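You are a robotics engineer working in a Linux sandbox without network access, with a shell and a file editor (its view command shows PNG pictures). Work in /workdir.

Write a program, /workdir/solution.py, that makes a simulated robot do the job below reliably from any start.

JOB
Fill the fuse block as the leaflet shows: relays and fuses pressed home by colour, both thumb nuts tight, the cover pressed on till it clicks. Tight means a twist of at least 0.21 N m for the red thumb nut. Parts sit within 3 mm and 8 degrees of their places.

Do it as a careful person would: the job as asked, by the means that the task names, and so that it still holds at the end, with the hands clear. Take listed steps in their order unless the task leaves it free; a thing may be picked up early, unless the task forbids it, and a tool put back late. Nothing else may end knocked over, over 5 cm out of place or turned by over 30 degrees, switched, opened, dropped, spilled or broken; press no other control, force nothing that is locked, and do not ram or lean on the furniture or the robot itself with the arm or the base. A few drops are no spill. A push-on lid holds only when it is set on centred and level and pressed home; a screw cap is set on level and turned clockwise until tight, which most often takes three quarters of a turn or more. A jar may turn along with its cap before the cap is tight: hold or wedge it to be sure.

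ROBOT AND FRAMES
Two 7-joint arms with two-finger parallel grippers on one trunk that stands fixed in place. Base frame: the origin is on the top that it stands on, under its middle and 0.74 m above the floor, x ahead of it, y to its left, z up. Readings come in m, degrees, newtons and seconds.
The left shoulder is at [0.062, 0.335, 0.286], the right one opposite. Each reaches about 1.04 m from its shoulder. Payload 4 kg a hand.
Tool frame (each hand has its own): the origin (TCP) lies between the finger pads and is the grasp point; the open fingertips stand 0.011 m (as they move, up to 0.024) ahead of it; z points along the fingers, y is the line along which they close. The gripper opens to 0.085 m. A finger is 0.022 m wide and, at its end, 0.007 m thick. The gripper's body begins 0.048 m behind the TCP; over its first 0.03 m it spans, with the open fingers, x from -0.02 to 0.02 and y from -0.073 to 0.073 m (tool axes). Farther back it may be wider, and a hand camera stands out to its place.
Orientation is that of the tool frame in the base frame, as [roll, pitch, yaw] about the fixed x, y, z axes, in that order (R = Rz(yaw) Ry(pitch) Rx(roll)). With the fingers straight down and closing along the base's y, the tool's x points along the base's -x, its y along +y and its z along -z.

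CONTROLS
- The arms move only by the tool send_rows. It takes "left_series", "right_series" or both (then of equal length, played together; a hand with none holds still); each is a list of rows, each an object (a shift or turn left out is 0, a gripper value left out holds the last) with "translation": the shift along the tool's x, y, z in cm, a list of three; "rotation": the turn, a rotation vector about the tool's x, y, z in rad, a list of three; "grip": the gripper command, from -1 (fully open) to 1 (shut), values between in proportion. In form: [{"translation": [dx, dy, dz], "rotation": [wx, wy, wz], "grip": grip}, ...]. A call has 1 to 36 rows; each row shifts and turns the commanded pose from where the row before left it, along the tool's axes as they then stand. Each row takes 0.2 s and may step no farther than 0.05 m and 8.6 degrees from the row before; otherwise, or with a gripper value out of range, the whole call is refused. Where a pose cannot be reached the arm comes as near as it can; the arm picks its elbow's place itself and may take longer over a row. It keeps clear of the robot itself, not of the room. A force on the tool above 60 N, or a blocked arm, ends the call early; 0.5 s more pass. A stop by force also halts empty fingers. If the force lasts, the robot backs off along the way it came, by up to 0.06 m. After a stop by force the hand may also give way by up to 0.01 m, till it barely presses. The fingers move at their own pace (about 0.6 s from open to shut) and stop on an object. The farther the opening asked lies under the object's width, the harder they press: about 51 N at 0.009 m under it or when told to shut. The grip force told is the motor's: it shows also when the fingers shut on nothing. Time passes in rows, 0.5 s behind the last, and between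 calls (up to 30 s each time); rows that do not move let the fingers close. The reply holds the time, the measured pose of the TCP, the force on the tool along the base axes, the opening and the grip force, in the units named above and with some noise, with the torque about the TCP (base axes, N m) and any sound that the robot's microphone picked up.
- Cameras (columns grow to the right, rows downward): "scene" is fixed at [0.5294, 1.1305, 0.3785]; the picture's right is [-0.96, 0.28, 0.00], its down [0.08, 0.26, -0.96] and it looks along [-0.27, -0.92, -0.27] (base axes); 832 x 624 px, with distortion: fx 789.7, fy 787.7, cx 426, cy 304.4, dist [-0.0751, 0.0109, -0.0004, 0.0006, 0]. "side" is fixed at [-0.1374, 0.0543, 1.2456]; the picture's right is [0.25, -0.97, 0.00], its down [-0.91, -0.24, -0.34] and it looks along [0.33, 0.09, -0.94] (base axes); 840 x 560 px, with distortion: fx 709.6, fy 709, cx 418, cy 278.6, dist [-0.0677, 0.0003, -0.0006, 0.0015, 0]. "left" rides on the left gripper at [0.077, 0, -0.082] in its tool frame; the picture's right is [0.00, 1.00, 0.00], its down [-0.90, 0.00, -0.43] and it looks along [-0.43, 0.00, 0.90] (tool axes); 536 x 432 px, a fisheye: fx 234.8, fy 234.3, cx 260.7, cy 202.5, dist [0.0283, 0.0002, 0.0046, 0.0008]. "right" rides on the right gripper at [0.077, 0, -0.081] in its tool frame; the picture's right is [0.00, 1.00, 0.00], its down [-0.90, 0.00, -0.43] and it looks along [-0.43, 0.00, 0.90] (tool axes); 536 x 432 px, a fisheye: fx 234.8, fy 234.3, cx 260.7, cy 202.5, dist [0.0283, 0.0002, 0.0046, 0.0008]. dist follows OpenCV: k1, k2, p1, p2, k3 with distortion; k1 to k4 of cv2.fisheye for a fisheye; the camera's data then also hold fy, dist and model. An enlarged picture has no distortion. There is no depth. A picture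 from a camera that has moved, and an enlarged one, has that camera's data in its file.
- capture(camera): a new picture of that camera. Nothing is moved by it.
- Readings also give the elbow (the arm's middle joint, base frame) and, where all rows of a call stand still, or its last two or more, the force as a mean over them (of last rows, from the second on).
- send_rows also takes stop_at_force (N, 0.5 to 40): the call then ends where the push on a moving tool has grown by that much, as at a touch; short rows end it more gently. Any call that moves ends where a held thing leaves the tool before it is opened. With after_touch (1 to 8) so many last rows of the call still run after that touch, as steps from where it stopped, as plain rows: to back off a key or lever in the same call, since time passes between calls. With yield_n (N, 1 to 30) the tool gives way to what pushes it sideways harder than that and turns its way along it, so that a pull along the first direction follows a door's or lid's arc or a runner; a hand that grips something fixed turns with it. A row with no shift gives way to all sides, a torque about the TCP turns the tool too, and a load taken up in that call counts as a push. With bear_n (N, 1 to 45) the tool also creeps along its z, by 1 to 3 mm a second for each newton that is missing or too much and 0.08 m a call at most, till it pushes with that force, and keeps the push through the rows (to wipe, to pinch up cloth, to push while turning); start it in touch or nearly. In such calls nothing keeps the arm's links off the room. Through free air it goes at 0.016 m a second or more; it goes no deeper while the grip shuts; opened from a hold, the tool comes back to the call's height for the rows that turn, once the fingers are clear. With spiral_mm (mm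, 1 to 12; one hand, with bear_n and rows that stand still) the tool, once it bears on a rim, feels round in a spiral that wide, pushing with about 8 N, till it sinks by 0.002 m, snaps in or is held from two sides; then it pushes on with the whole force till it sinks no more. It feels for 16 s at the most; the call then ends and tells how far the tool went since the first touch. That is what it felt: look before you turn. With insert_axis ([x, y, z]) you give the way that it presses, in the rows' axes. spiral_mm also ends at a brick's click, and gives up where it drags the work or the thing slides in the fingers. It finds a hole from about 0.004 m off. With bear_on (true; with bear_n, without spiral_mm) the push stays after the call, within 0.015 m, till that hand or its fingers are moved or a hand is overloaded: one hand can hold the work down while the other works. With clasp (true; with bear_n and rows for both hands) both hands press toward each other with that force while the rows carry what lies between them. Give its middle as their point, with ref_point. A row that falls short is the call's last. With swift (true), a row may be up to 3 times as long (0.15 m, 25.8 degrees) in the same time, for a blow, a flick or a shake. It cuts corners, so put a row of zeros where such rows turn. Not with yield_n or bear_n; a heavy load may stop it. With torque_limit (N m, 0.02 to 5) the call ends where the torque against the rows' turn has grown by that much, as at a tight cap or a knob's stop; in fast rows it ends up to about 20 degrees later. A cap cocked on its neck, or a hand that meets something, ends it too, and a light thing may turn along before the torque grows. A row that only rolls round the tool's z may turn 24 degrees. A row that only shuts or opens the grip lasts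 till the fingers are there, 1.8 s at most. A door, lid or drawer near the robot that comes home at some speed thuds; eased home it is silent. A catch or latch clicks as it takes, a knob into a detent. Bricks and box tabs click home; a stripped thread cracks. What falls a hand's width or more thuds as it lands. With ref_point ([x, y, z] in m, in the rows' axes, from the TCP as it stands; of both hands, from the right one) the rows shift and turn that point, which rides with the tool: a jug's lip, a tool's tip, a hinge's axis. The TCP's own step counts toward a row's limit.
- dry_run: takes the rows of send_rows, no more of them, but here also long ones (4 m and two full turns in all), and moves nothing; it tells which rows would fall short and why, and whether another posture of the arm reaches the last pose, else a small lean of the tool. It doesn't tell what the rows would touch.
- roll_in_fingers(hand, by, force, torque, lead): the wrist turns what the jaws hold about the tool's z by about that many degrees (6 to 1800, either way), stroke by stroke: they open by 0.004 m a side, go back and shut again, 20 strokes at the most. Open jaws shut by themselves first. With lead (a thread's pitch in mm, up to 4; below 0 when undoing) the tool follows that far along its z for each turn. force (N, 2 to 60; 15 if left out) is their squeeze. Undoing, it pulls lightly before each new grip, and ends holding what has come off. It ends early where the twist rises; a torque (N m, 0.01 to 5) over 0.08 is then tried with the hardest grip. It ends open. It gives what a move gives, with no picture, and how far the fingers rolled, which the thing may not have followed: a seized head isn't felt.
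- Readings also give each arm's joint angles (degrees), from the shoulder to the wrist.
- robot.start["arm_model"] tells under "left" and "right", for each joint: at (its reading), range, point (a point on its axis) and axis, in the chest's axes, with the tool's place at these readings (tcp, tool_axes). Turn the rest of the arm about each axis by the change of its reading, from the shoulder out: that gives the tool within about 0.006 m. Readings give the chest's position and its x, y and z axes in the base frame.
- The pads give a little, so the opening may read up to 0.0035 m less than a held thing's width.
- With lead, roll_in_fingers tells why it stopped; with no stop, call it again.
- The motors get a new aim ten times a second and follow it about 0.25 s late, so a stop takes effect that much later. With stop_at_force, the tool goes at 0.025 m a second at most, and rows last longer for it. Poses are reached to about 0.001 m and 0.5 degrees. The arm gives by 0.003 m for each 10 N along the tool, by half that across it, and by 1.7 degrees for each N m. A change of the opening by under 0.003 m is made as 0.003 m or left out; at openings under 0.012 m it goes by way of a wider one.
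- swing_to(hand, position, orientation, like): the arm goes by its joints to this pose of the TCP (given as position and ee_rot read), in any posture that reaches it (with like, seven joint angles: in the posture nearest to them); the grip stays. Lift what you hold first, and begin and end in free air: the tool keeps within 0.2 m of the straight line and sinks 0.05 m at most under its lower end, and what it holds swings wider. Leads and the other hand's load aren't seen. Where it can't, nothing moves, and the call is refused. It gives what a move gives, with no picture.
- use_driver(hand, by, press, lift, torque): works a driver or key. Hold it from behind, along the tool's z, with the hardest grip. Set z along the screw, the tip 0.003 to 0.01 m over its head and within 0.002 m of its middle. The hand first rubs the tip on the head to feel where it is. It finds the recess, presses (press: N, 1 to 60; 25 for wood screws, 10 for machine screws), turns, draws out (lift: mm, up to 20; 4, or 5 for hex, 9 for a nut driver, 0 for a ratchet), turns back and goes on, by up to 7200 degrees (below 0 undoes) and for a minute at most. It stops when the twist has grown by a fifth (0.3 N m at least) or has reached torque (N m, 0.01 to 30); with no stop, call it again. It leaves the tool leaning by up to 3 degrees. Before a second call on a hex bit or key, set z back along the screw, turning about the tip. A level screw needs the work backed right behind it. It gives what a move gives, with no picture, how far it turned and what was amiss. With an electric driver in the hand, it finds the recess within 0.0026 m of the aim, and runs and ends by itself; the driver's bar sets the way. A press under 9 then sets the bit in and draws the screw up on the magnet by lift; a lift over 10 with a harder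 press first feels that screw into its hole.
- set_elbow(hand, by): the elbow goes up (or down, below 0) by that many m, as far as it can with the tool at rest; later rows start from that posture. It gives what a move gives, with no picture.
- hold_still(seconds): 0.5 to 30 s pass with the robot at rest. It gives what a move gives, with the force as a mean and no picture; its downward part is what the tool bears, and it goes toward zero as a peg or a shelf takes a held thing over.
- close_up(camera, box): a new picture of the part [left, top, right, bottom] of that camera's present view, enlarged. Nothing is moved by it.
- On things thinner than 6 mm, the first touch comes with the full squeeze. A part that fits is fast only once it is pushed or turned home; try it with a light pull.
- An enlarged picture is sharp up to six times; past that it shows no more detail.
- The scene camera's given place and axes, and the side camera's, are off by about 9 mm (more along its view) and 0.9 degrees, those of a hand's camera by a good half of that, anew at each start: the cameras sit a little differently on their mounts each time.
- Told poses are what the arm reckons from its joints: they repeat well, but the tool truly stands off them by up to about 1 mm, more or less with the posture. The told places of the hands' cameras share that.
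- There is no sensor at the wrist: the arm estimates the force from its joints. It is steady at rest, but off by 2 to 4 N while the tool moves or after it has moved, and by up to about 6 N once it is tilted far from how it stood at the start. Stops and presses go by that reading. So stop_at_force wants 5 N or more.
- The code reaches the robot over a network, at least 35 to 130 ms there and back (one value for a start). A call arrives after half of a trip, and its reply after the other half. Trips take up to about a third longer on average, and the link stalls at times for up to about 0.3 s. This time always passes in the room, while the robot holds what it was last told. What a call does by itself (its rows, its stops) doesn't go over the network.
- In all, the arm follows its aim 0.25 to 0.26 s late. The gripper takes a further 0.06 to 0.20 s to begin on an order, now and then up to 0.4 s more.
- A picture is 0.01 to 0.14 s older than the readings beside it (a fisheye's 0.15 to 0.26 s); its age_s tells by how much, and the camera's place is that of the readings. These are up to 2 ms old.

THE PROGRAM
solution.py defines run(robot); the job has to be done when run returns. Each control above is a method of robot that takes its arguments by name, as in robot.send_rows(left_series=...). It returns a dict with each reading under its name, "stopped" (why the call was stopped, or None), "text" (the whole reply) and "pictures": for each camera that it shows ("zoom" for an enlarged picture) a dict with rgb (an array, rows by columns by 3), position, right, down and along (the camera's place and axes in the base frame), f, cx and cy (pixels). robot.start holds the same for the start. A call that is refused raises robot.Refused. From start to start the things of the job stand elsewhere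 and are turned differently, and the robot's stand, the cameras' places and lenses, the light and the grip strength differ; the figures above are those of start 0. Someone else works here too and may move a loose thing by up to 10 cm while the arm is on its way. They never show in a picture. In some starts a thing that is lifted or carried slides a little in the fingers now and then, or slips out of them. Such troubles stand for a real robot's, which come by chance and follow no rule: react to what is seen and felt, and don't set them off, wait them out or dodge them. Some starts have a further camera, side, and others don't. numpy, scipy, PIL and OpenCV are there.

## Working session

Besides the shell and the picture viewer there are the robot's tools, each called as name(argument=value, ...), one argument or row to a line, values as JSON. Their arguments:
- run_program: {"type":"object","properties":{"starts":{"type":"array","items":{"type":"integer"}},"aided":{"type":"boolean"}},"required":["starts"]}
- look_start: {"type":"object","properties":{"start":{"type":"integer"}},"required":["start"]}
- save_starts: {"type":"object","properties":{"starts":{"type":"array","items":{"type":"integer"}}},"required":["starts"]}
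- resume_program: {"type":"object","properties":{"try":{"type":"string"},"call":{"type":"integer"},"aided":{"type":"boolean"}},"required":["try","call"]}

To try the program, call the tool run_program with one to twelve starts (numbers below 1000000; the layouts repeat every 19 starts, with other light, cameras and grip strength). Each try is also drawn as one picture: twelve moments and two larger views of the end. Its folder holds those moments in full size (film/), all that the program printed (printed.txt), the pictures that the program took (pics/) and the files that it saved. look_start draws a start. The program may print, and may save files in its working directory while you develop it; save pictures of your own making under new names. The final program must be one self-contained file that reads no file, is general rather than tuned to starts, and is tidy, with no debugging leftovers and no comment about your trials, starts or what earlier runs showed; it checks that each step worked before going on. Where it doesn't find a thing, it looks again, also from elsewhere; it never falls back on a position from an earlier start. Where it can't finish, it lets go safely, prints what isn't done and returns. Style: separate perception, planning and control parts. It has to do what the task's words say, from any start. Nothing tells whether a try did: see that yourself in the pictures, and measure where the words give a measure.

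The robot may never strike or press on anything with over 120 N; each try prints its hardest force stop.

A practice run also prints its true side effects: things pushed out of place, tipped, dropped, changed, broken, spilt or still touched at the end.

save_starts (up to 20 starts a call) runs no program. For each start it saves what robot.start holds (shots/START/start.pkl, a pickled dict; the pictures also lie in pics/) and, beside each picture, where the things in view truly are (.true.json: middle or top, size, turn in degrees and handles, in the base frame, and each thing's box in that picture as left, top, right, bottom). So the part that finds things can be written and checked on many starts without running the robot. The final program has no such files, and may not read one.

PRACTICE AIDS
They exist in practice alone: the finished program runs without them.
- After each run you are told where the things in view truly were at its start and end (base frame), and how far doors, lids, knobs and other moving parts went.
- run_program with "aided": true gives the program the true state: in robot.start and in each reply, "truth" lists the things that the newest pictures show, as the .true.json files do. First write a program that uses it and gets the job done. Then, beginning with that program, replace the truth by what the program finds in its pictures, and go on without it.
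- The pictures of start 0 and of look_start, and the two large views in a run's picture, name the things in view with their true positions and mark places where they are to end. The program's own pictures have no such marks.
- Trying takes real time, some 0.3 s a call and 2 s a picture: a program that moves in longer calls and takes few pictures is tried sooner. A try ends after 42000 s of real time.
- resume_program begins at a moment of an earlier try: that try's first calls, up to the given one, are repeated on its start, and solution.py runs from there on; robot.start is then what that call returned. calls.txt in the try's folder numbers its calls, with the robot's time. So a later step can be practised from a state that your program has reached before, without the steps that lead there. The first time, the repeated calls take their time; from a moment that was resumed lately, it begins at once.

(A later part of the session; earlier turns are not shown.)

```bash
cd /workdir && cat src/20_things.py src/22_hand.py src/30_view.py
```

```text
# ======================================================================================
# The shapes of the things
# ======================================================================================

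class Solid:
    """A convex outline in the x-y plane, drawn out along z and then placed. Sizes in mm.

    Its role is 'body' (in the thing's colour), 'metal' or 'mark' (only seen, no bulk).
    """

    def __init__(self, outline, low, high, role='body', rounding=0.0, place=np.eye(4)):
        self.role, self.rounding = role, rounding * MM
        self.round = len(outline) > 8
        self.rings = [carry(place, np.c_[outline, np.full(len(outline), z)] * MM)
                      for z in (low, high)]
        self.axis = place[:3, 2]
        self.sides = unit(np.cross(np.roll(self.rings[0], -1, 0) - self.rings[0], self.axis))
        normals = np.vstack([self.sides, -self.axis, self.axis])
        anchors = np.vstack([self.rings[0], self.rings[0][0], self.rings[1][0]])
        self.planes = np.c_[normals, -(normals * anchors).sum(1)]

    def edges(self):
        """Each edge's ends, the normals of its two faces and whether it shows as a crease."""
        bottom, top = self.rings
        for i, side in enumerate(self.sides):
            following = (i + 1) % len(self.sides)
            if self.role == 'mark':
                yield top[i], top[following], self.axis, self.axis, True
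                continue
            yield top[i], top[following], side, self.axis, True
            yield bottom[i], bottom[following], side, -self.axis, True
            yield bottom[i], top[i], side, self.sides[i - 1], not self.round


def box(width, depth, low, high, x=0.0, y=0.0, **more):
    corners = np.array([[-1, -1], [1, -1], [1, 1], [-1, 1]])
    return Solid(corners * [width / 2, depth / 2] + [x, y], low, high, **more)


def disc(diameter, low, high, x=0.0, y=0.0, **more):
    angles = np.arange(24) * np.pi / 12
    return Solid(np.c_[np.cos(angles), np.sin(angles)] * diameter / 2 + [x, y], low, high, **more)


def pin(width, length, x=0.0, y=0.0, heading=0):
    half, end = width / 2, width / 2 - 0.75
    outline = [(-half, 0.2), (-half, 1.4 - length), (-end, -length),
               (end, -length), (half, 1.4 - length), (half, 0.2)]
    place = shift(x * MM, y * MM) @ turn('z', heading) @ turn('x', 90)
    return Solid(outline, -0.35, 0.35, 'metal', place=place)


class Shape:
    """Some solids, with points along their edges that pictures can be matched against."""

    def __init__(self, solids, spacing=2.0):
        self.solids = solids
        bulk = [solid for solid in solids if solid.role != 'mark']
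        count = max(len(solid.planes) for solid in bulk)
        self.planes = np.array([np.resize(solid.planes, (count, 4)) for solid in bulk])
        self.is_body = np.array([solid.role == 'body' for solid in bulk])
        self.corners = np.vstack([ring for solid in bulk for ring in solid.rings])
        body = np.vstack([ring for solid in bulk if solid.role == 'body' for ring in solid.rings])
        self.body_corners, self.low, self.high = body, body.min(0), body.max(0)
        self.middle = (self.low + self.high) / 2
        self.radius = np.linalg.norm(self.corners - self.middle, axis=1).max()
        samples = []
        for solid in solids:
            owner = bulk.index(solid) if solid in bulk else -1
            for start, end, first, second, creased in solid.edges():
                length = np.linalg.norm(end - start)
                count = int(np.ceil(length / (spacing * MM)))
                inset = solid.rounding * (first + second) / (1 + first @ second)
                samples += [(start + (end - start) * (i + 0.5) / count - inset, (end - start) / length,
                             first, second, solid.rounding, length / count, creased, owner)
                            for i in range(count)]
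        (self.cores, self.tangents, self.firsts, self.seconds, self.roundings, self.lengths,
         self.creased, self.owners) = map(np.array, zip(*samples))
        self.skeleton = np.vstack([self.corners, self.cores[self.owners >= 0]])
        self.bounds = self.corners.min(0), self.corners.max(0)

    def distances(self, points):
        """At least how far the points (in the shape's frame) are from it; inside is negative."""
        return (points @ self.planes[..., :3].transpose(0, 2, 1)
                + self.planes[:, None, :, 3]).max(2).min(0)

    def crossings(self, points, eye, grown=0.0):
        """Where the line from each point (0) to the eye (1) enters and leaves each solid."""
        at_point = points @ self.planes[..., :3].transpose(0, 2, 1) + self.planes[:, None, :, 3] - grown
        change = (self.planes[..., :3] @ eye + self.planes[..., 3] - grown)[:, None] - at_point
        share = -at_point / np.where(np.abs(change) < 1e-12, 1e-12, change)
        return (np.where(change <= -1e-12, share, -np.inf).max(2),
                np.where(change > -1e-12, share, np.inf).min(2))


@dataclass(frozen=True, eq=False)
class Kind:
    """A sort of part. Its frame lies in the middle of its body's underside, z up when fitted."""
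    name: str
    shape: Shape
    colours: tuple
    rests: tuple        # the ways in which it can lie on a level top
    twins: tuple        # turns about z after which it fits just as well
    hold_depth: float   # how far below its top the fingertips go to fit it
    engage: float       # how far above its seat it first meets the block

    @property
    def size(self):
        return self.shape.high - self.shape.low

    def attitudes(self):
        """Its rests at all headings that look different, each standing on the level z = 0."""
        found = {}
        for rest, heading in itertools.product(self.rests, range(0, 360, 15)):
            pose = turn('z', heading) @ rest
            corners = carry(pose, self.shape.body_corners if rest is UPRIGHT else self.shape.corners)
            pose = frame([*-carry(pose, self.shape.middle)[:2], -corners[:, 2].min()]) @ pose
            looks = frozenset(map(tuple, np.round(carry(pose, self.shape.corners) / MM, 1) + 0.0))
            found.setdefault(looks, pose)
        return list(found.values())


def fuse_solids(width, depth, height, head, pitch, pin_width, pin_length):
    return [box(width, depth, 0, height - head + 0.5, rounding=0.3),
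            box(width + 0.95, depth + 0.9, height - head, height, rounding=0.3),
            pin(pin_width, pin_length, -pitch), pin(pin_width, pin_length, pitch)]


UPRIGHT, HEAD_DOWN = np.eye(4), turn('x', 180)
ON_FACE, ON_EDGE = turn('x', 90), turn('y', 90)
RELAY_PINS = ((0, 7.9, 0), (-8.3, 0, 90), (8.3, 0, 90), (0, -8.3, 90))
RELAY_STRIPE = (21.5, 3.8, 9.6)     # length, width and distance from the middle

RELAY = Kind('relay', Shape([box(27.8, 27.8, 0, 25, rounding=1.2),
                             box(*RELAY_STRIPE[:2], 24, 25.1, y=RELAY_STRIPE[2], role='mark'),
                             *(pin(6.3, 11, *place) for place in RELAY_PINS)]),
             ('black', 'grey', 'green'),
             (UPRIGHT, HEAD_DOWN, *(ON_FACE @ turn('z', roll) for roll in (0, 90, 180, 270))),
             (0,), 15 * MM, 11 * MM)
MAXI = Kind('maxi fuse', Shape(fuse_solids(28.2, 8.0, 21.6, 2.5, 8.13, 8.0, 12.6)),
            ('orange', 'blue', 'green', 'red'), (UPRIGHT, ON_FACE, ON_EDGE, HEAD_DOWN),
            (0, 180), 12 * MM, 12.6 * MM)
BLADE = Kind('blade fuse', Shape(fuse_solids(18.2, 4.2, 12.2, 1.9, 4.6, 5.2, 6.4), 1.5),
             ('red', 'blue', 'beige', 'yellow', 'green'), (UPRIGHT, ON_FACE, ON_EDGE, HEAD_DOWN),
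             (0, 180), 7.5 * MM, 6.4 * MM)
MAIN = Kind('main fuse', Shape([box(28.5, 16.5, 0, 11.2, rounding=0.8),
                                box(67.2, 16, 5.2, 6.2, role='metal'),
                                *(disc(8.5, 5, 6.3, x, role='mark') for x in (-25.05, 25.05))]),
            ('teal',), (UPRIGHT, ON_FACE, HEAD_DOWN), (0, 180), 9 * MM, 18 * MM)
NUT = Kind('thumb nut', Shape([disc(27.6, 8, 18, rounding=0.6), disc(16, 0, 8.5),
                               disc(8.5, 17, 18.1, role='mark'),
                               disc(9.5, -1, 0.1, role='mark', place=HEAD_DOWN)]),
           ('red',), (UPRIGHT, HEAD_DOWN, ON_FACE, turn('x', 125)),
           tuple(range(0, 360, 30)), 9 * MM, 17 * MM)
COVER = Kind('cover', Shape([box(70.5, 12.5, 55, 76, rounding=1.5),
                             box(263.8, 148.8, 0, 55.5, role='metal')], 5),
             ('black',), (UPRIGHT,), (0, 180), 17 * MM, 12 * MM)
LOOSE_KINDS = (MAIN, NUT, RELAY, MAXI, BLADE)


@dataclass(frozen=True, eq=False)
class Seat:
    """A place on the block: what belongs there, and its pose in the block's frame."""
    label: str
    kind: Kind
    colour: str
    pose: np.ndarray


def seat_row(kind, fillings, first, pitch, y, z):
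    return [Seat(label, kind, colour, shift((first + i * pitch) * MM, y * MM, z * MM))
            for i, (label, colour) in enumerate(fillings)]


# The block's frame lies on the bench under the middle relay socket, with x along the rows
# and y towards the connector. The seats are in the order of the leaflet's steps.
SEATS = (
    seat_row(MAIN, [('125 A', 'teal')], 80.5, 0, -81, 39)
    + seat_row(NUT, [('inner stud', 'red'), ('outer stud', 'red')], 55.45, 50.1, -81, 45.3)
    + seat_row(RELAY, [('MAIN', 'black'), ('FUEL', 'grey'), ('FAN', 'green'),
                       ('START', 'black'), ('SPARK', 'grey')], -95, 47.5, 0, 48)
    + seat_row(MAXI, [('40 A', 'orange'), ('60 A', 'blue'), ('30 A', 'green'), ('50 A', 'red')],
               -102, 38.65, -58.3, 49.4)
    + seat_row(BLADE, [('10 A', 'red'), ('15 A', 'blue'), ('5 A', 'beige'), ('20 A', 'yellow'),
                       ('15 A', 'blue'), ('30 A', 'green')], -108, 25.8, -95.05, 43.4)
    + seat_row(COVER, [('top', 'black')], 0, 0, -45, 22.5))

# For each kind of socket: its size and where its slots are, in mm.
SOCKETS = {RELAY: ((32.4, 32.4), [place[:2] for place in RELAY_PINS]),
           MAXI: ((32.8, 14.7), [(-8.13, 0), (8.13, 0)]),
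           BLADE: ((22.4, 12.2), [(-4.6, 0), (4.6, 0)])}
SLOTS = np.vstack([carry(seat.pose, np.c_[SOCKETS[seat.kind][1], [-0.77] * len(SOCKETS[seat.kind][1])] * MM)
                   for seat in SEATS if seat.kind in SOCKETS])


def block_solids():
    solids = [box(250, 138.5, 22, 34, y=-45), box(264.4, 149.7, 0, 22.5, y=-45),
              box(68, 24, 2, 20.5, y=41.5), box(22, 24, 0, 7, -100, 40), box(22, 24, 0, 7, 100, 40)]
    for seat in SEATS:
        x, y, z = seat.pose[:3, 3] / MM
        if seat.kind in SOCKETS:
            solids.append(box(*SOCKETS[seat.kind][0], 33, z, x, y))
        elif seat.kind is NUT:
            solids += [disc(18, 33, 44.3, x, y), disc(7.7, 43, 61, x, y)]
    return solids


BLOCK = Shape(block_solids(), 6)
STUDS = Shape([solid for solid in BLOCK.solids if solid.round])
TRAY_TOP = 18 * MM
TRAY_HOLDER = np.array([84.3, 8, 23]) * MM     # where the main fuse lies on the tray
TRAY = Shape([box(255, 167, 0, 18, rounding=1), disc(7, 17, 26, 74, -31), disc(7, 17, 26, 105.8, -60.5),
              box(10, 26, 17, 29, 59.3, 8), box(10, 26, 17, 29, 109.3, 8)], 6)


# The leaflet stands like a tent behind its front edge, which runs along x.
LEAFLET = Shape([Solid([(0, 0), (260, 0), (170, 245)], -220, 220,
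                       place=frame(axes=np.array([[0, 0, 1], [1, 0, 0], [0, 1, 0]])))], 10)
TRUNK = Shape([disc(104, 0, 50), box(150, 56, 45, 105, 15), box(130, 70, 100, 900, -35)], 8)
ARM_BASE = Shape([disc(98, 0, 345)], 10)


@dataclass(eq=False)
class Part:
    """A thing that has been seen, and how well its shape matched the pictures."""
    kind: Kind
    colour: str
    pose: np.ndarray
    quality: float = 0.0
    views: list = field(default_factory=list)   # the newest ones that show it at this pose

    @property
    def middle(self):
        return carry(self.pose, self.kind.shape.middle)

    @property
    def body(self):
        return self.kind.shape, self.pose

    def __str__(self):
        return f'{self.colour} {self.kind.name}'
def tip_reach(opening):
    """How far the fingertips stand ahead of the tool's origin."""
    return np.sqrt(0.0571 ** 2 - (opening / 2 - 0.0049) ** 2) - 0.0325


def hand_shape(opening):
    return hand_shape_in_steps(round(opening / (0.5 * MM)))


@functools.cache
def hand_shape_in_steps(half_millimetres):
    """The gripper, its camera and the wrist in the tool's frame."""
    gap = half_millimetres / 4
    tip = tip_reach(2 * gap * MM) / MM
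    solids = [box(40, 80, -95, -48), disc(84, -170, -80), disc(92, -300, -170),
              box(42, 46, -118, -76, 79), box(50, 92, -178, -132, 62), box(24, 50, -128, -78, -48)]
    for side in (turn('z', 0), turn('z', 180)):
        sideways = side @ frame(axes=np.array([[0, 0, 1], [1, 0, 0], [0, 1, 0]]))
        knuckle = [(gap, tip - 40), (12, -62), (45, -75), (min(gap + 55, 73), tip - 88), (gap + 28, tip - 40)]
        solids += [box(22, 7, tip - 37.5, tip, y=gap + 3.5, place=side),
                   box(15, 7, tip - 42, tip - 6, y=gap + 10, place=side),
                   Solid(knuckle, -19.5, 19.5, place=sideways)]
    return Shape(solids, 4)
# ======================================================================================
# Perception: pictures
# ======================================================================================

NOMINAL_MOUNT = shift(0.077, 0, -0.0813) @ turn('z', 90) @ turn('x', -25.5)


class View:
    """A hand camera's picture, plain or enlarged, with the place it was taken from."""

    def __init__(self, picture, tool, mount, opening, gains=(1, 1, 1)):
        self.rgb, self.gains = picture['rgb'], gains
        self.focal = np.array([picture['f'], picture.get('fy', picture['f'])])
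        self.centre = np.array([picture['cx'], picture['cy']])
        self.fisheye = picture['dist'] if picture.get('model') == 'fisheye' else None
        self.size = np.array(self.rgb.shape[1::-1])
        self.tool, self.camera = tool, tool @ mount
        self.hands = [(hand_shape(opening), tool)]
        self.edge_maps = {}

    @property
    def eye(self):
        return self.camera[:3, 3]

    @property
    def colours(self):
        """The picture without the camera's colour cast."""
        return self.rgb * np.float32(self.gains)

    def project(self, points):
        local = (np.asarray(points) - self.eye) @ self.camera[:3, :3]
        if self.fisheye is None:
            return local[..., :2] / np.maximum(local[..., 2:], 1e-6) * self.focal + self.centre
        radius = np.maximum(np.linalg.norm(local[..., :2], axis=-1, keepdims=True), 1e-9)
        angle = np.arctan2(radius, local[..., 2:])
        bent = angle * np.polyval([*self.fisheye[::-1], 1], angle ** 2)
        return local[..., :2] / radius * bent * self.focal + self.centre

    def on_level(self, pixels, height):
        """Where the rays through these pixels of an enlarged picture meet a level plane."""
        flat = (np.asarray(pixels) - self.centre) / self.focal
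        rays = np.concatenate([flat, np.ones_like(flat[..., :1])], -1) @ self.camera[:3, :3].T
        return self.eye + rays * (height - self.eye[2]) / rays[..., 2:]

    def scale(self, point):
        """Pixels per metre at a point."""
        return self.focal[0] / ((point - self.eye) @ self.camera[:3, 2])

    def holds(self, pixels, border=0):
        return np.all((pixels >= border) & (pixels <= self.size - 1 - border), axis=-1)

    def cover(self, point_sets, grown=0):
        """A mask of the pixels inside the outline of any of the convex sets of points."""
        mask = np.zeros(self.rgb.shape[:2], np.uint8)
        for points in point_sets:
            ahead = points[(points - self.eye) @ self.camera[:3, 2] > 0.02]
            if len(ahead) > 2:
                cv2.fillConvexPoly(mask, cv2.convexHull(np.int32(self.project(ahead).round())), 1)
        if grown:
            mask = (cv2.dilate if grown > 0 else cv2.erode)(mask, round_kernel(abs(grown)))
        return mask > 0

    def edge_map(self, blur=0):
        """The colour gradients' tensor (xx, xy, yy), relative to the brightness around."""
        if blur not in self.edge_maps:
            if blur:
                self.edge_maps[blur] = cv2.GaussianBlur(self.edge_map(), (0, 0), blur)
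            else:
                image = cv2.GaussianBlur(self.rgb.astype(np.float32), (0, 0), 0.8)
                level = cv2.blur(image.mean(2), (15, 15))[..., None] + 25
                x, y = (cv2.Sobel(image, -1, *order) / (8 * level) for order in ((1, 0), (0, 1)))
                self.edge_maps[0] = np.dstack([(x * x).sum(2), (x * y).sum(2), (y * y).sum(2)])
        return self.edge_maps[blur]


def round_kernel(radius):
    return cv2.getStructuringElement(cv2.MORPH_ELLIPSE, (2 * max(1, round(radius)) + 1,) * 2)


def solids_of(bodies, role=None):
    return [carry(pose, np.vstack(solid.rings)) for shape, pose in bodies
            for solid in shape.solids if role in (None, solid.role)]


def pick_pixels(image, pixels):
    """The image's values at these (column, row) positions."""
    pixels = np.asarray(pixels, np.float32)
    flat = pixels.reshape(-1, 2)
    rows = -(-len(flat) // 1024)
    grid = np.resize(flat, (rows, min(len(flat), 1024), 2))
    values = cv2.remap(image, grid, None, cv2.INTER_LINEAR, borderMode=cv2.BORDER_REPLICATE)
    return values.reshape(-1, *image.shape[2:])[:len(flat)].reshape(pixels.shape[:-1] + image.shape[2:])
```

```bash
cd /workdir && cat src/32_fit.py src/34_overview.py src/36_slots.py
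```

```text
# ======================================================================================
# Perception: fitting a shape to the edges in pictures
# ======================================================================================

def hidden(points, eye, bodies, grown=0.0):
    """Which of the points the bodies, pairs of shape and pose, keep from the eye."""
    result = np.zeros(len(points), bool)
    if not len(points):
        return result
    centre = points.mean(0)
    spread, way = np.linalg.norm(points - centre, axis=1).max(), unit(eye - centre)
    for shape, pose in bodies:
        if np.linalg.norm(np.cross(carry(pose, shape.middle) - centre, way)) < spread + shape.radius:
            back = invert(pose)
            enter, leave = shape.crossings(carry(back, points), carry(back, eye), grown)
            result |= ((enter < leave) & (leave > 0) & (leave < 1)).any(0)
    return result


class Outline:
    """The points of a placed shape's edges that a view should show."""

    def __init__(self, shape, pose, view, blockers=()):
        eye = carry(invert(pose), view.eye)
        sight = unit(eye - shape.cores)
        first, second = (shape.firsts * sight).sum(1) > 0, (shape.seconds * sight).sum(1) > 0
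        keep = np.flatnonzero((first != second) | (first & shape.creased))
        rim, owners = (first != second)[keep], shape.owners[keep]
        bisectors = unit(shape.firsts[keep] + shape.seconds[keep])
        across = np.cross(shape.tangents[keep], sight[keep])
        lengths = shape.lengths[keep] * np.linalg.norm(across, axis=1)
        across = unit(across) * np.where((across * bisectors).sum(1) < 0, -1, 1)[:, None]
        points = shape.cores[keep] + shape.roundings[keep, None] * np.where(rim[:, None], across, bisectors)
        enter, leave = shape.crossings(points, eye)
        others = (enter < leave) & (owners != np.arange(len(enter))[:, None])
        on_body = shape.is_body[owners] & (owners >= 0)
        rim &= ~(others & (shape.is_body[:, None] == on_body)).any(0)
        points, across = carry(pose, points), across @ pose[:3, :3].T
        pixels = view.project(points)
        unhidden = ~(others & (leave > 0)).any(0)
        seen = unhidden & view.holds(pixels, 3)
        seen[seen] = ~hidden(points[seen] + 0.5 * MM * unit(view.eye - points[seen]), view.eye, blockers)
        self.in_sight = lengths[seen & on_body].sum() / max(lengths[unhidden & on_body].sum(), 1e-9)
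        self.view, self.points, self.across, self.pixels = view, points[seen], across[seen], pixels[seen]
        self.body_rim = (rim & on_body)[seen]
        self.weights = (lengths * np.where(rim, 1.0, 0.5))[seen] / MM
        step = view.project(self.points + self.across * 0.1 * MM) - self.pixels
        self.normals, self.scales = unit(step), np.linalg.norm(step, axis=1) / (0.1 * MM)

    def strength(self, offsets, blur=0.0):
        """How clearly (0 to 1) an edge runs the right way, at pixel offsets from the points."""
        xx, xy, yy = np.moveaxis(pick_pixels(self.view.edge_map(blur), self.pixels[:, None] + offsets), -1, 0)
        x, y = self.normals.T[..., None]
        contrast = np.sqrt(np.maximum((xx - yy) * (x * x - y * y) + 4 * xy * x * y, 0))
        return contrast / (contrast + 0.04)

    def match(self, reach):
        """How far outside each point the picture's edge lies, and how clear that edge is."""
        span = max(reach * np.median(self.scales), 1.5)
        steps = np.arange(-np.ceil(1.5 * span) - 1, np.ceil(1.5 * span) + 2)
        profile = self.strength(self.normals[:, None] * steps[:, None])
        before, here, after = profile[:, :-2], profile[:, 1:-1], profile[:, 2:]
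        peaks = here * (here >= before) * (here >= after)
        best = np.argmax(peaks * np.exp(-0.5 * (steps[1:-1] / span) ** 2), axis=1)
        before, here, after, peaks = (a[np.arange(len(best)), best] for a in (before, here, after, peaks))
        fraction = np.clip(0.5 * (after - before) / np.maximum(2 * here - before - after, 1e-6), -0.5, 0.5)
        return (steps[1:-1][best] + fraction) / self.scales, peaks

    def support(self):
        """For each point, 0 to 1: the picture has a clear edge right there."""
        offsets, clarity = self.match(0.6 * MM)
        tolerance = np.where(self.body_rim, 0.3, 0.45) * MM + 0.6 / self.scales
        return np.clip(clarity / 0.6, 0, 1) * np.exp(-0.5 * (offsets / tolerance) ** 2)


def fit_pose(shape, pose, views, spread, blockers=(), axes=np.eye(3), reaches=(3, 2, 1.2, 0.7, 0.5)):
    """Move a shape onto the edges that the views show.

    spread: how far it may be off, in mm along and in degrees about the given axes.
    """
    pivot = frame(carry(pose, shape.middle), axes)
    prior = 1 / np.r_[np.array(spread[:3]) * MM, np.radians(spread[3:])] ** 2
    motion, now = np.zeros(6), pose
    for reach in np.array(reaches) * MM:
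        slopes, offsets, weights = [np.zeros((0, 6))], [[]], [[]]
        for view in views:
            outline = Outline(shape, now, view, [*blockers, *view.hands])
            if len(outline.points):
                offset, clarity = outline.match(reach)
                lever = np.cross(outline.points - carry(now, shape.middle), outline.across)
                slopes.append(np.c_[outline.across @ axes, lever @ axes])
                offsets.append(offset)
                weights.append(outline.weights * clarity ** 2 / (0.4 * MM + 1.5 / outline.scales) ** 2)
        slopes, offsets, weights = map(np.concatenate, (slopes, offsets, weights))
        step = np.zeros(6)
        for _ in range(5):
            trust = weights / (1 + ((slopes @ step - offsets) / (0.4 * reach)) ** 2)
            step = np.linalg.solve(slopes.T * trust @ slopes + np.diag(prior),
                                   slopes.T @ (trust * offsets) - prior * motion)
        motion = motion + step
        now = pivot @ twist(motion) @ invert(pivot) @ pose
    return now


@dataclass
class Agreement:
    """How well a placed shape agrees with some views."""
    rim: float        # the share of its body's visible outline that the pictures show
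    gain: float       # mm of edges that are there, less those that are not
    in_sight: float   # the share of its body's edges that the best view can see


def agreement(shape, pose, views, blockers=()):
    shown = rim = gain = in_sight = 0.0
    for view in views:
        outline = Outline(shape, pose, view, [*blockers, *view.hands])
        if len(outline.points):
            support = outline.support()
            shown += (outline.weights * support)[outline.body_rim].sum()
            rim += outline.weights[outline.body_rim].sum()
            gain += outline.weights @ (support - np.where(outline.body_rim, 0.35, 0.45))
            in_sight = max(in_sight, outline.in_sight)
    return Agreement(shown / max(rim, 1.0), gain, in_sight)


def slide_onto_edges(shape, pose, view, reach, blockers=()):
    """The best level shift of a shape within some reach, and what it gains."""
    outline = Outline(shape, pose, view, blockers)
    if len(outline.points) < 5:
        return pose, -np.inf
    middle = carry(pose, shape.middle)
    grid = np.linspace(-reach, reach, 13)
    shifts = np.array([(x, y, 0) for x in grid for y in grid])
    blur = max(1, round(0.4 * (grid[1] - grid[0]) * view.scale(middle)))
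    gains = outline.weights @ (outline.strength(view.project(middle + shifts) - view.project(middle), blur) - 0.3)
    return frame(shifts[gains.argmax()]) @ pose, gains.max()
# ======================================================================================
# Perception: the large things, from an overview of the bench
# ======================================================================================

def greenness(rgb):
    return (rgb[..., 1] - rgb[..., 0]) / (rgb[..., 1] + rgb[..., 0] + 20.0)


def white_balance(views):
    """The gains that make the large white things in a camera's wide views a pale cream."""
    pixels = np.vstack([view.rgb[:view.size[1] // 2].reshape(-1, 3) for view in views])
    pixels = pixels[pixels.max(1) < 252]
    white = np.median(pixels[pixels.min(1) >= np.percentile(pixels.min(1), 95)], 0)
    gains = np.array([1.0, 0.985, 0.94]) / white
    return gains / gains.mean()


class Overhead:
    """Wide views laid flat onto one level, as a map: rows along x, columns along y."""
    STEP = 2.5 * MM
    CORNER = np.array([-0.15, -1.1])

    def __init__(self, views, height, known=()):
        grid = np.stack(np.mgrid[:400, :880], -1) * self.STEP + self.CORNER
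        points = np.dstack([grid, np.full(grid.shape[:2], height)])
        self.rgb, best = np.zeros((*grid.shape[:2], 3), np.float32), np.full(grid.shape[:2], 0.6)
        for view in views:
            pixels, steepness = view.project(points), unit(view.eye - points)[..., 2]
            across, down = np.moveaxis((pixels - view.centre) / view.focal, -1, 0)
            past_fingers = (down < 0.13) | ((np.abs(across) < 0.27) & (down < 0.45))
            clear = view.holds(pixels) & past_fingers & (np.hypot(across, down) < 1.0) & (steepness > 0.6)
            colours = pick_pixels(view.colours, pixels)
            bench = clear & (greenness(colours) > 0.04)
            take = clear & (steepness > best)
            if bench.sum() > 1000:
                self.rgb[take], best[take] = colours[take] * 110 / np.median(colours[bench]), steepness[take]
        self.seen = best > 0.6
        self.hue, self.saturation, self.value = np.moveaxis(cv2.cvtColor(self.rgb, cv2.COLOR_RGB2HSV), -1, 0)
        self.green = greenness(self.rgb) > 0.04
        spots = cv2.findNonZero(cv2.erode(np.uint8(self.green & (self.value > 70)), np.ones((9, 9))))
        self.bench = cv2.fillConvexPoly(np.zeros(best.shape, np.uint8), cv2.convexHull(spots), 1) > 0
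        self.dark = np.clip((125 - self.value) / 50, 0, 1) * (self.bench & ~self.green)
        self.white = np.clip((self.rgb.min(2) - 120) / 20, 0, 1) * (self.bench & ~self.green)
        self.open = self.bench & ~self.footprints(known, 25 * MM)

    def place(self, cells):
        return np.asarray(cells) * self.STEP + self.CORNER

    def cells(self, points):
        return (np.asarray(points)[..., :2] - self.CORNER) / self.STEP

    def footprints(self, bodies, margin):
        covered = np.zeros(self.seen.shape, np.uint8)
        for shape, pose in bodies:
            outline = cv2.convexHull(np.int32(self.cells(carry(pose, shape.corners))[:, ::-1]))
            cv2.fillConvexPoly(covered, outline, 1)
        return cv2.distanceTransform(1 - covered, cv2.DIST_L2, 3) * self.STEP <= margin

    def matches(self, image, layers, count=3, headings=range(0, 360, 3)):
        """The level poses on the open bench at which a pattern fits the image best, with their scores.

        The pattern is painted in layers; each is a weight for the image's mean over it and
        a list of rectangles (width, depth, x, y in mm).
        """
        reach = max(np.hypot(w / 2 + abs(x), d / 2 + abs(y)) for _, layer in layers for w, d, x, y in layer)
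        half = int(reach * MM / self.STEP)
        offsets = np.stack(np.mgrid[-half:half + 1, -half:half + 1], -1) * self.STEP / MM
        best, turned = np.zeros(image.shape), np.zeros(image.shape)
        for heading in headings:
            local, painted = offsets @ turn('z', heading)[:2, :2], np.full(offsets.shape[:2], -1)
            for number, (_, layer) in enumerate(layers):
                for width, depth, x, y in layer:
                    painted[(np.abs(local[..., 0] - x) <= width / 2) & (np.abs(local[..., 1] - y) <= depth / 2)] = number
            pattern = sum(weight * (painted == number) / np.sum(painted == number)
                          for number, (weight, _) in enumerate(layers))
            score = cv2.filter2D(np.float32(image), -1, np.float32(pattern)) * self.open
            turned[score > best], best = heading, np.maximum(best, score)
        found = []
        for _ in range(count):
            row, column = np.unravel_index(best.argmax(), best.shape)
            found.append((shift(*self.place((row, column))) @ turn('z', turned[row, column]), best[row, column]))
            cv2.circle(best, (int(column), int(row)), 16, 0, -1)
        return found


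def spot_block(views):
    """Roughly where the block may be, the likeliest pose first."""
    overhead = Overhead(views, 40 * MM)
    sockets = [(*SOCKETS[seat.kind][0], *seat.pose[:2, 3] / MM) for seat in SEATS if seat.kind in SOCKETS]
    return overhead.matches(overhead.dark, [(-0.4, [(295, 180, 0, -45)]), (1, [(262, 148, 0, -45)]), (-0.3, sockets)])


def spot_tray(views, known):
    overhead = Overhead(views, TRAY_TOP, known)
    pockets = [(22, 22, x, 58) for x in range(-96, 97, 48)]
    return overhead.matches(overhead.white, [(-0.8, [(280, 192, 0, 0)]), (1, [(255, 167, 0, 0)]), (-0.2, pockets)])


def spot_cover(views, known):
    """Candidates for the smoked cover: a dark handle on a dull patch of bench."""
    overhead = Overhead(views, 70 * MM, known)
    dull = np.clip(1 - greenness(overhead.rgb) / np.median(greenness(overhead.rgb)[overhead.green]), 0, 1)
    shade = (np.log(110 / np.clip(overhead.value, 30, 110)) + 0.5 * dull) * (overhead.seen & overhead.open)
    layers = [(0.5, [(250, 135, 0, 0)]), (-1, [(100, 45, 0, 0)]), (1, [(70, 13, 0, 0)])]
    return overhead.matches(shade, layers, 5, range(0, 180, 3))


def spot_leaflet(views, known):
    overhead = Overhead(views, 0.0, known)
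    layers = [(-1, [(470, 35, 0, -2.5)]), (1, [(430, 15, 0, 7.5)])]
    return overhead.matches(overhead.white, layers, 3, range(-150, -30, 2))


def spot_clutter(views, known):
    """Bodies for the large, brightly coloured things that have no part in the job."""
    overhead = Overhead(views, 60 * MM, known)
    coloured = np.uint8((overhead.saturation > 0.6) & (overhead.value > 70) & ~overhead.green)
    bodies = []
    for outline in cv2.findContours(coloured, cv2.RETR_EXTERNAL, cv2.CHAIN_APPROX_SIMPLE)[0]:
        centre, size, angle = cv2.minAreaRect(np.ascontiguousarray(outline[:, 0, ::-1]))
        width, depth = np.array(size) * overhead.STEP / MM
        if cv2.contourArea(outline) * overhead.STEP ** 2 > (36 * MM) ** 2 and min(width, depth) > 50:
            shape = Shape([box(width + 10, depth + 10, 0, min(max(width, depth), 140))], 10)
            bodies.append((shape, shift(*overhead.place(centre)) @ turn('z', angle)))
    return bodies
# ======================================================================================
# Perception: the block's slots, which tell where it is and how each camera sits
# ======================================================================================

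SLOT_LEVEL = 46 * MM


def find_slots(view):
    """The pixels of small dark spots on an even ground."""
    per_mm = view.scale(view.on_level(view.size / 2, SLOT_LEVEL)) * MM
    grey = cv2.GaussianBlur(view.rgb.mean(2, dtype=np.float32), (0, 0), 0.7)
    wide, narrow = round_kernel(2.1 * per_mm), round_kernel(1.0 * per_mm)
    span = len(wide)
    darkness = 1 - grey / np.maximum(cv2.morphologyEx(grey, cv2.MORPH_CLOSE, wide), 1)
    count, labels, boxes, _ = cv2.connectedComponentsWithStats(np.uint8(darkness > 0.3))
    found = []
    for label in range(1, count):
        left, top, width, height, area = boxes[label]
        if not 3 < area / per_mm ** 2 < 45 or not view.holds(np.array([[left, top], [left + width, top + height]]), span).all():
            continue
        window = np.s_[top - span:top + height + span, left - span:left + width + span]
        spot = np.uint8(labels[window] == label)
        ground = grey[window][cv2.dilate(spot, wide) > cv2.dilate(spot, narrow)]
        if len(ground) and np.percentile(ground, 10) > 0.7 * np.median(ground) > 35:
            moments = cv2.moments(spot * (darkness[window] - 0.25))
            found.append([moments['m10'] / moments['m00'] + left - span, moments['m01'] / moments['m00'] + top - span])
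    return np.reshape(found, (-1, 2))


def match_slots(view, block, reach, swivel=0):
    """Pair the slots in a view with the block's: their numbers in SLOTS and their pixels.

    The block may be off by that reach and by that many degrees.
    """
    pixels = find_slots(view)
    best = np.zeros(0, int), np.zeros((0, 2))
    if not len(pixels):
        return best
    seen = carry(invert(block), np.array([view.on_level(pixels, height) for height in SLOTS[:, 2]]))[..., :2]
    centre = SLOTS.mean(0)
    for angle, zoom in itertools.product(np.arange(-swivel, swivel + 1), (1, 0.975, 1.025)[:3 if swivel else 1]):
        offsets = seen - (zoom * carry(turn('z', angle), SLOTS - centre) + centre)[:, None, :2]
        slots, spots = np.nonzero(np.linalg.norm(offsets, axis=2) < reach)
        if len(slots):
            offsets = offsets[slots, spots]
            group = max(cKDTree(offsets).query_ball_point(offsets, 2 * MM), key=len)
            if len(group) > len(best[0]):
                best = slots[group], pixels[spots[group]]
    return best


def calibrate(sightings, block):
    """A camera's mount and the block's pose, from that camera's views with their matched slots."""
    spread = np.r_[[6 * MM] * 3, np.radians([0.7] * 3), [30 * MM] * 2, np.radians(10)]

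    def poses(guess):
        motion = guess * spread
        return NOMINAL_MOUNT @ twist(motion[:6]), block @ twist([*motion[6:8], 0, 0, 0, motion[8]])

    def misfits(guess):
        mount, pose = poses(guess)
        errors = [guess]
        for view, slots, pixels in sightings:
            view.camera, points = view.tool @ mount, carry(pose, SLOTS[slots])
            errors.append((view.project(points) - pixels).ravel() / view.scale(points.mean(0)) / (0.4 * MM))
        return np.concatenate(errors)

    guess = least_squares(misfits, np.zeros(9), loss='soft_l1').x
    return *poses(guess), np.median(np.abs(misfits(guess))) * 0.4 * MM


def local_block(view, block, near):
    """The block's pose as the slots near a point give it in this view, or None."""
    slots, pixels = match_slots(view, block, 3 * MM)
    if len(slots) < 2:
        return None
    points = carry(block, SLOTS[slots])
    offsets = np.array([view.on_level(pixel, point[2]) for pixel, point in zip(pixels, points)]) - points
    weights = 1 / (np.linalg.norm(points - near, axis=1) + 20 * MM) ** 2
    return frame(np.average(offsets, 0, weights)) @ block
```

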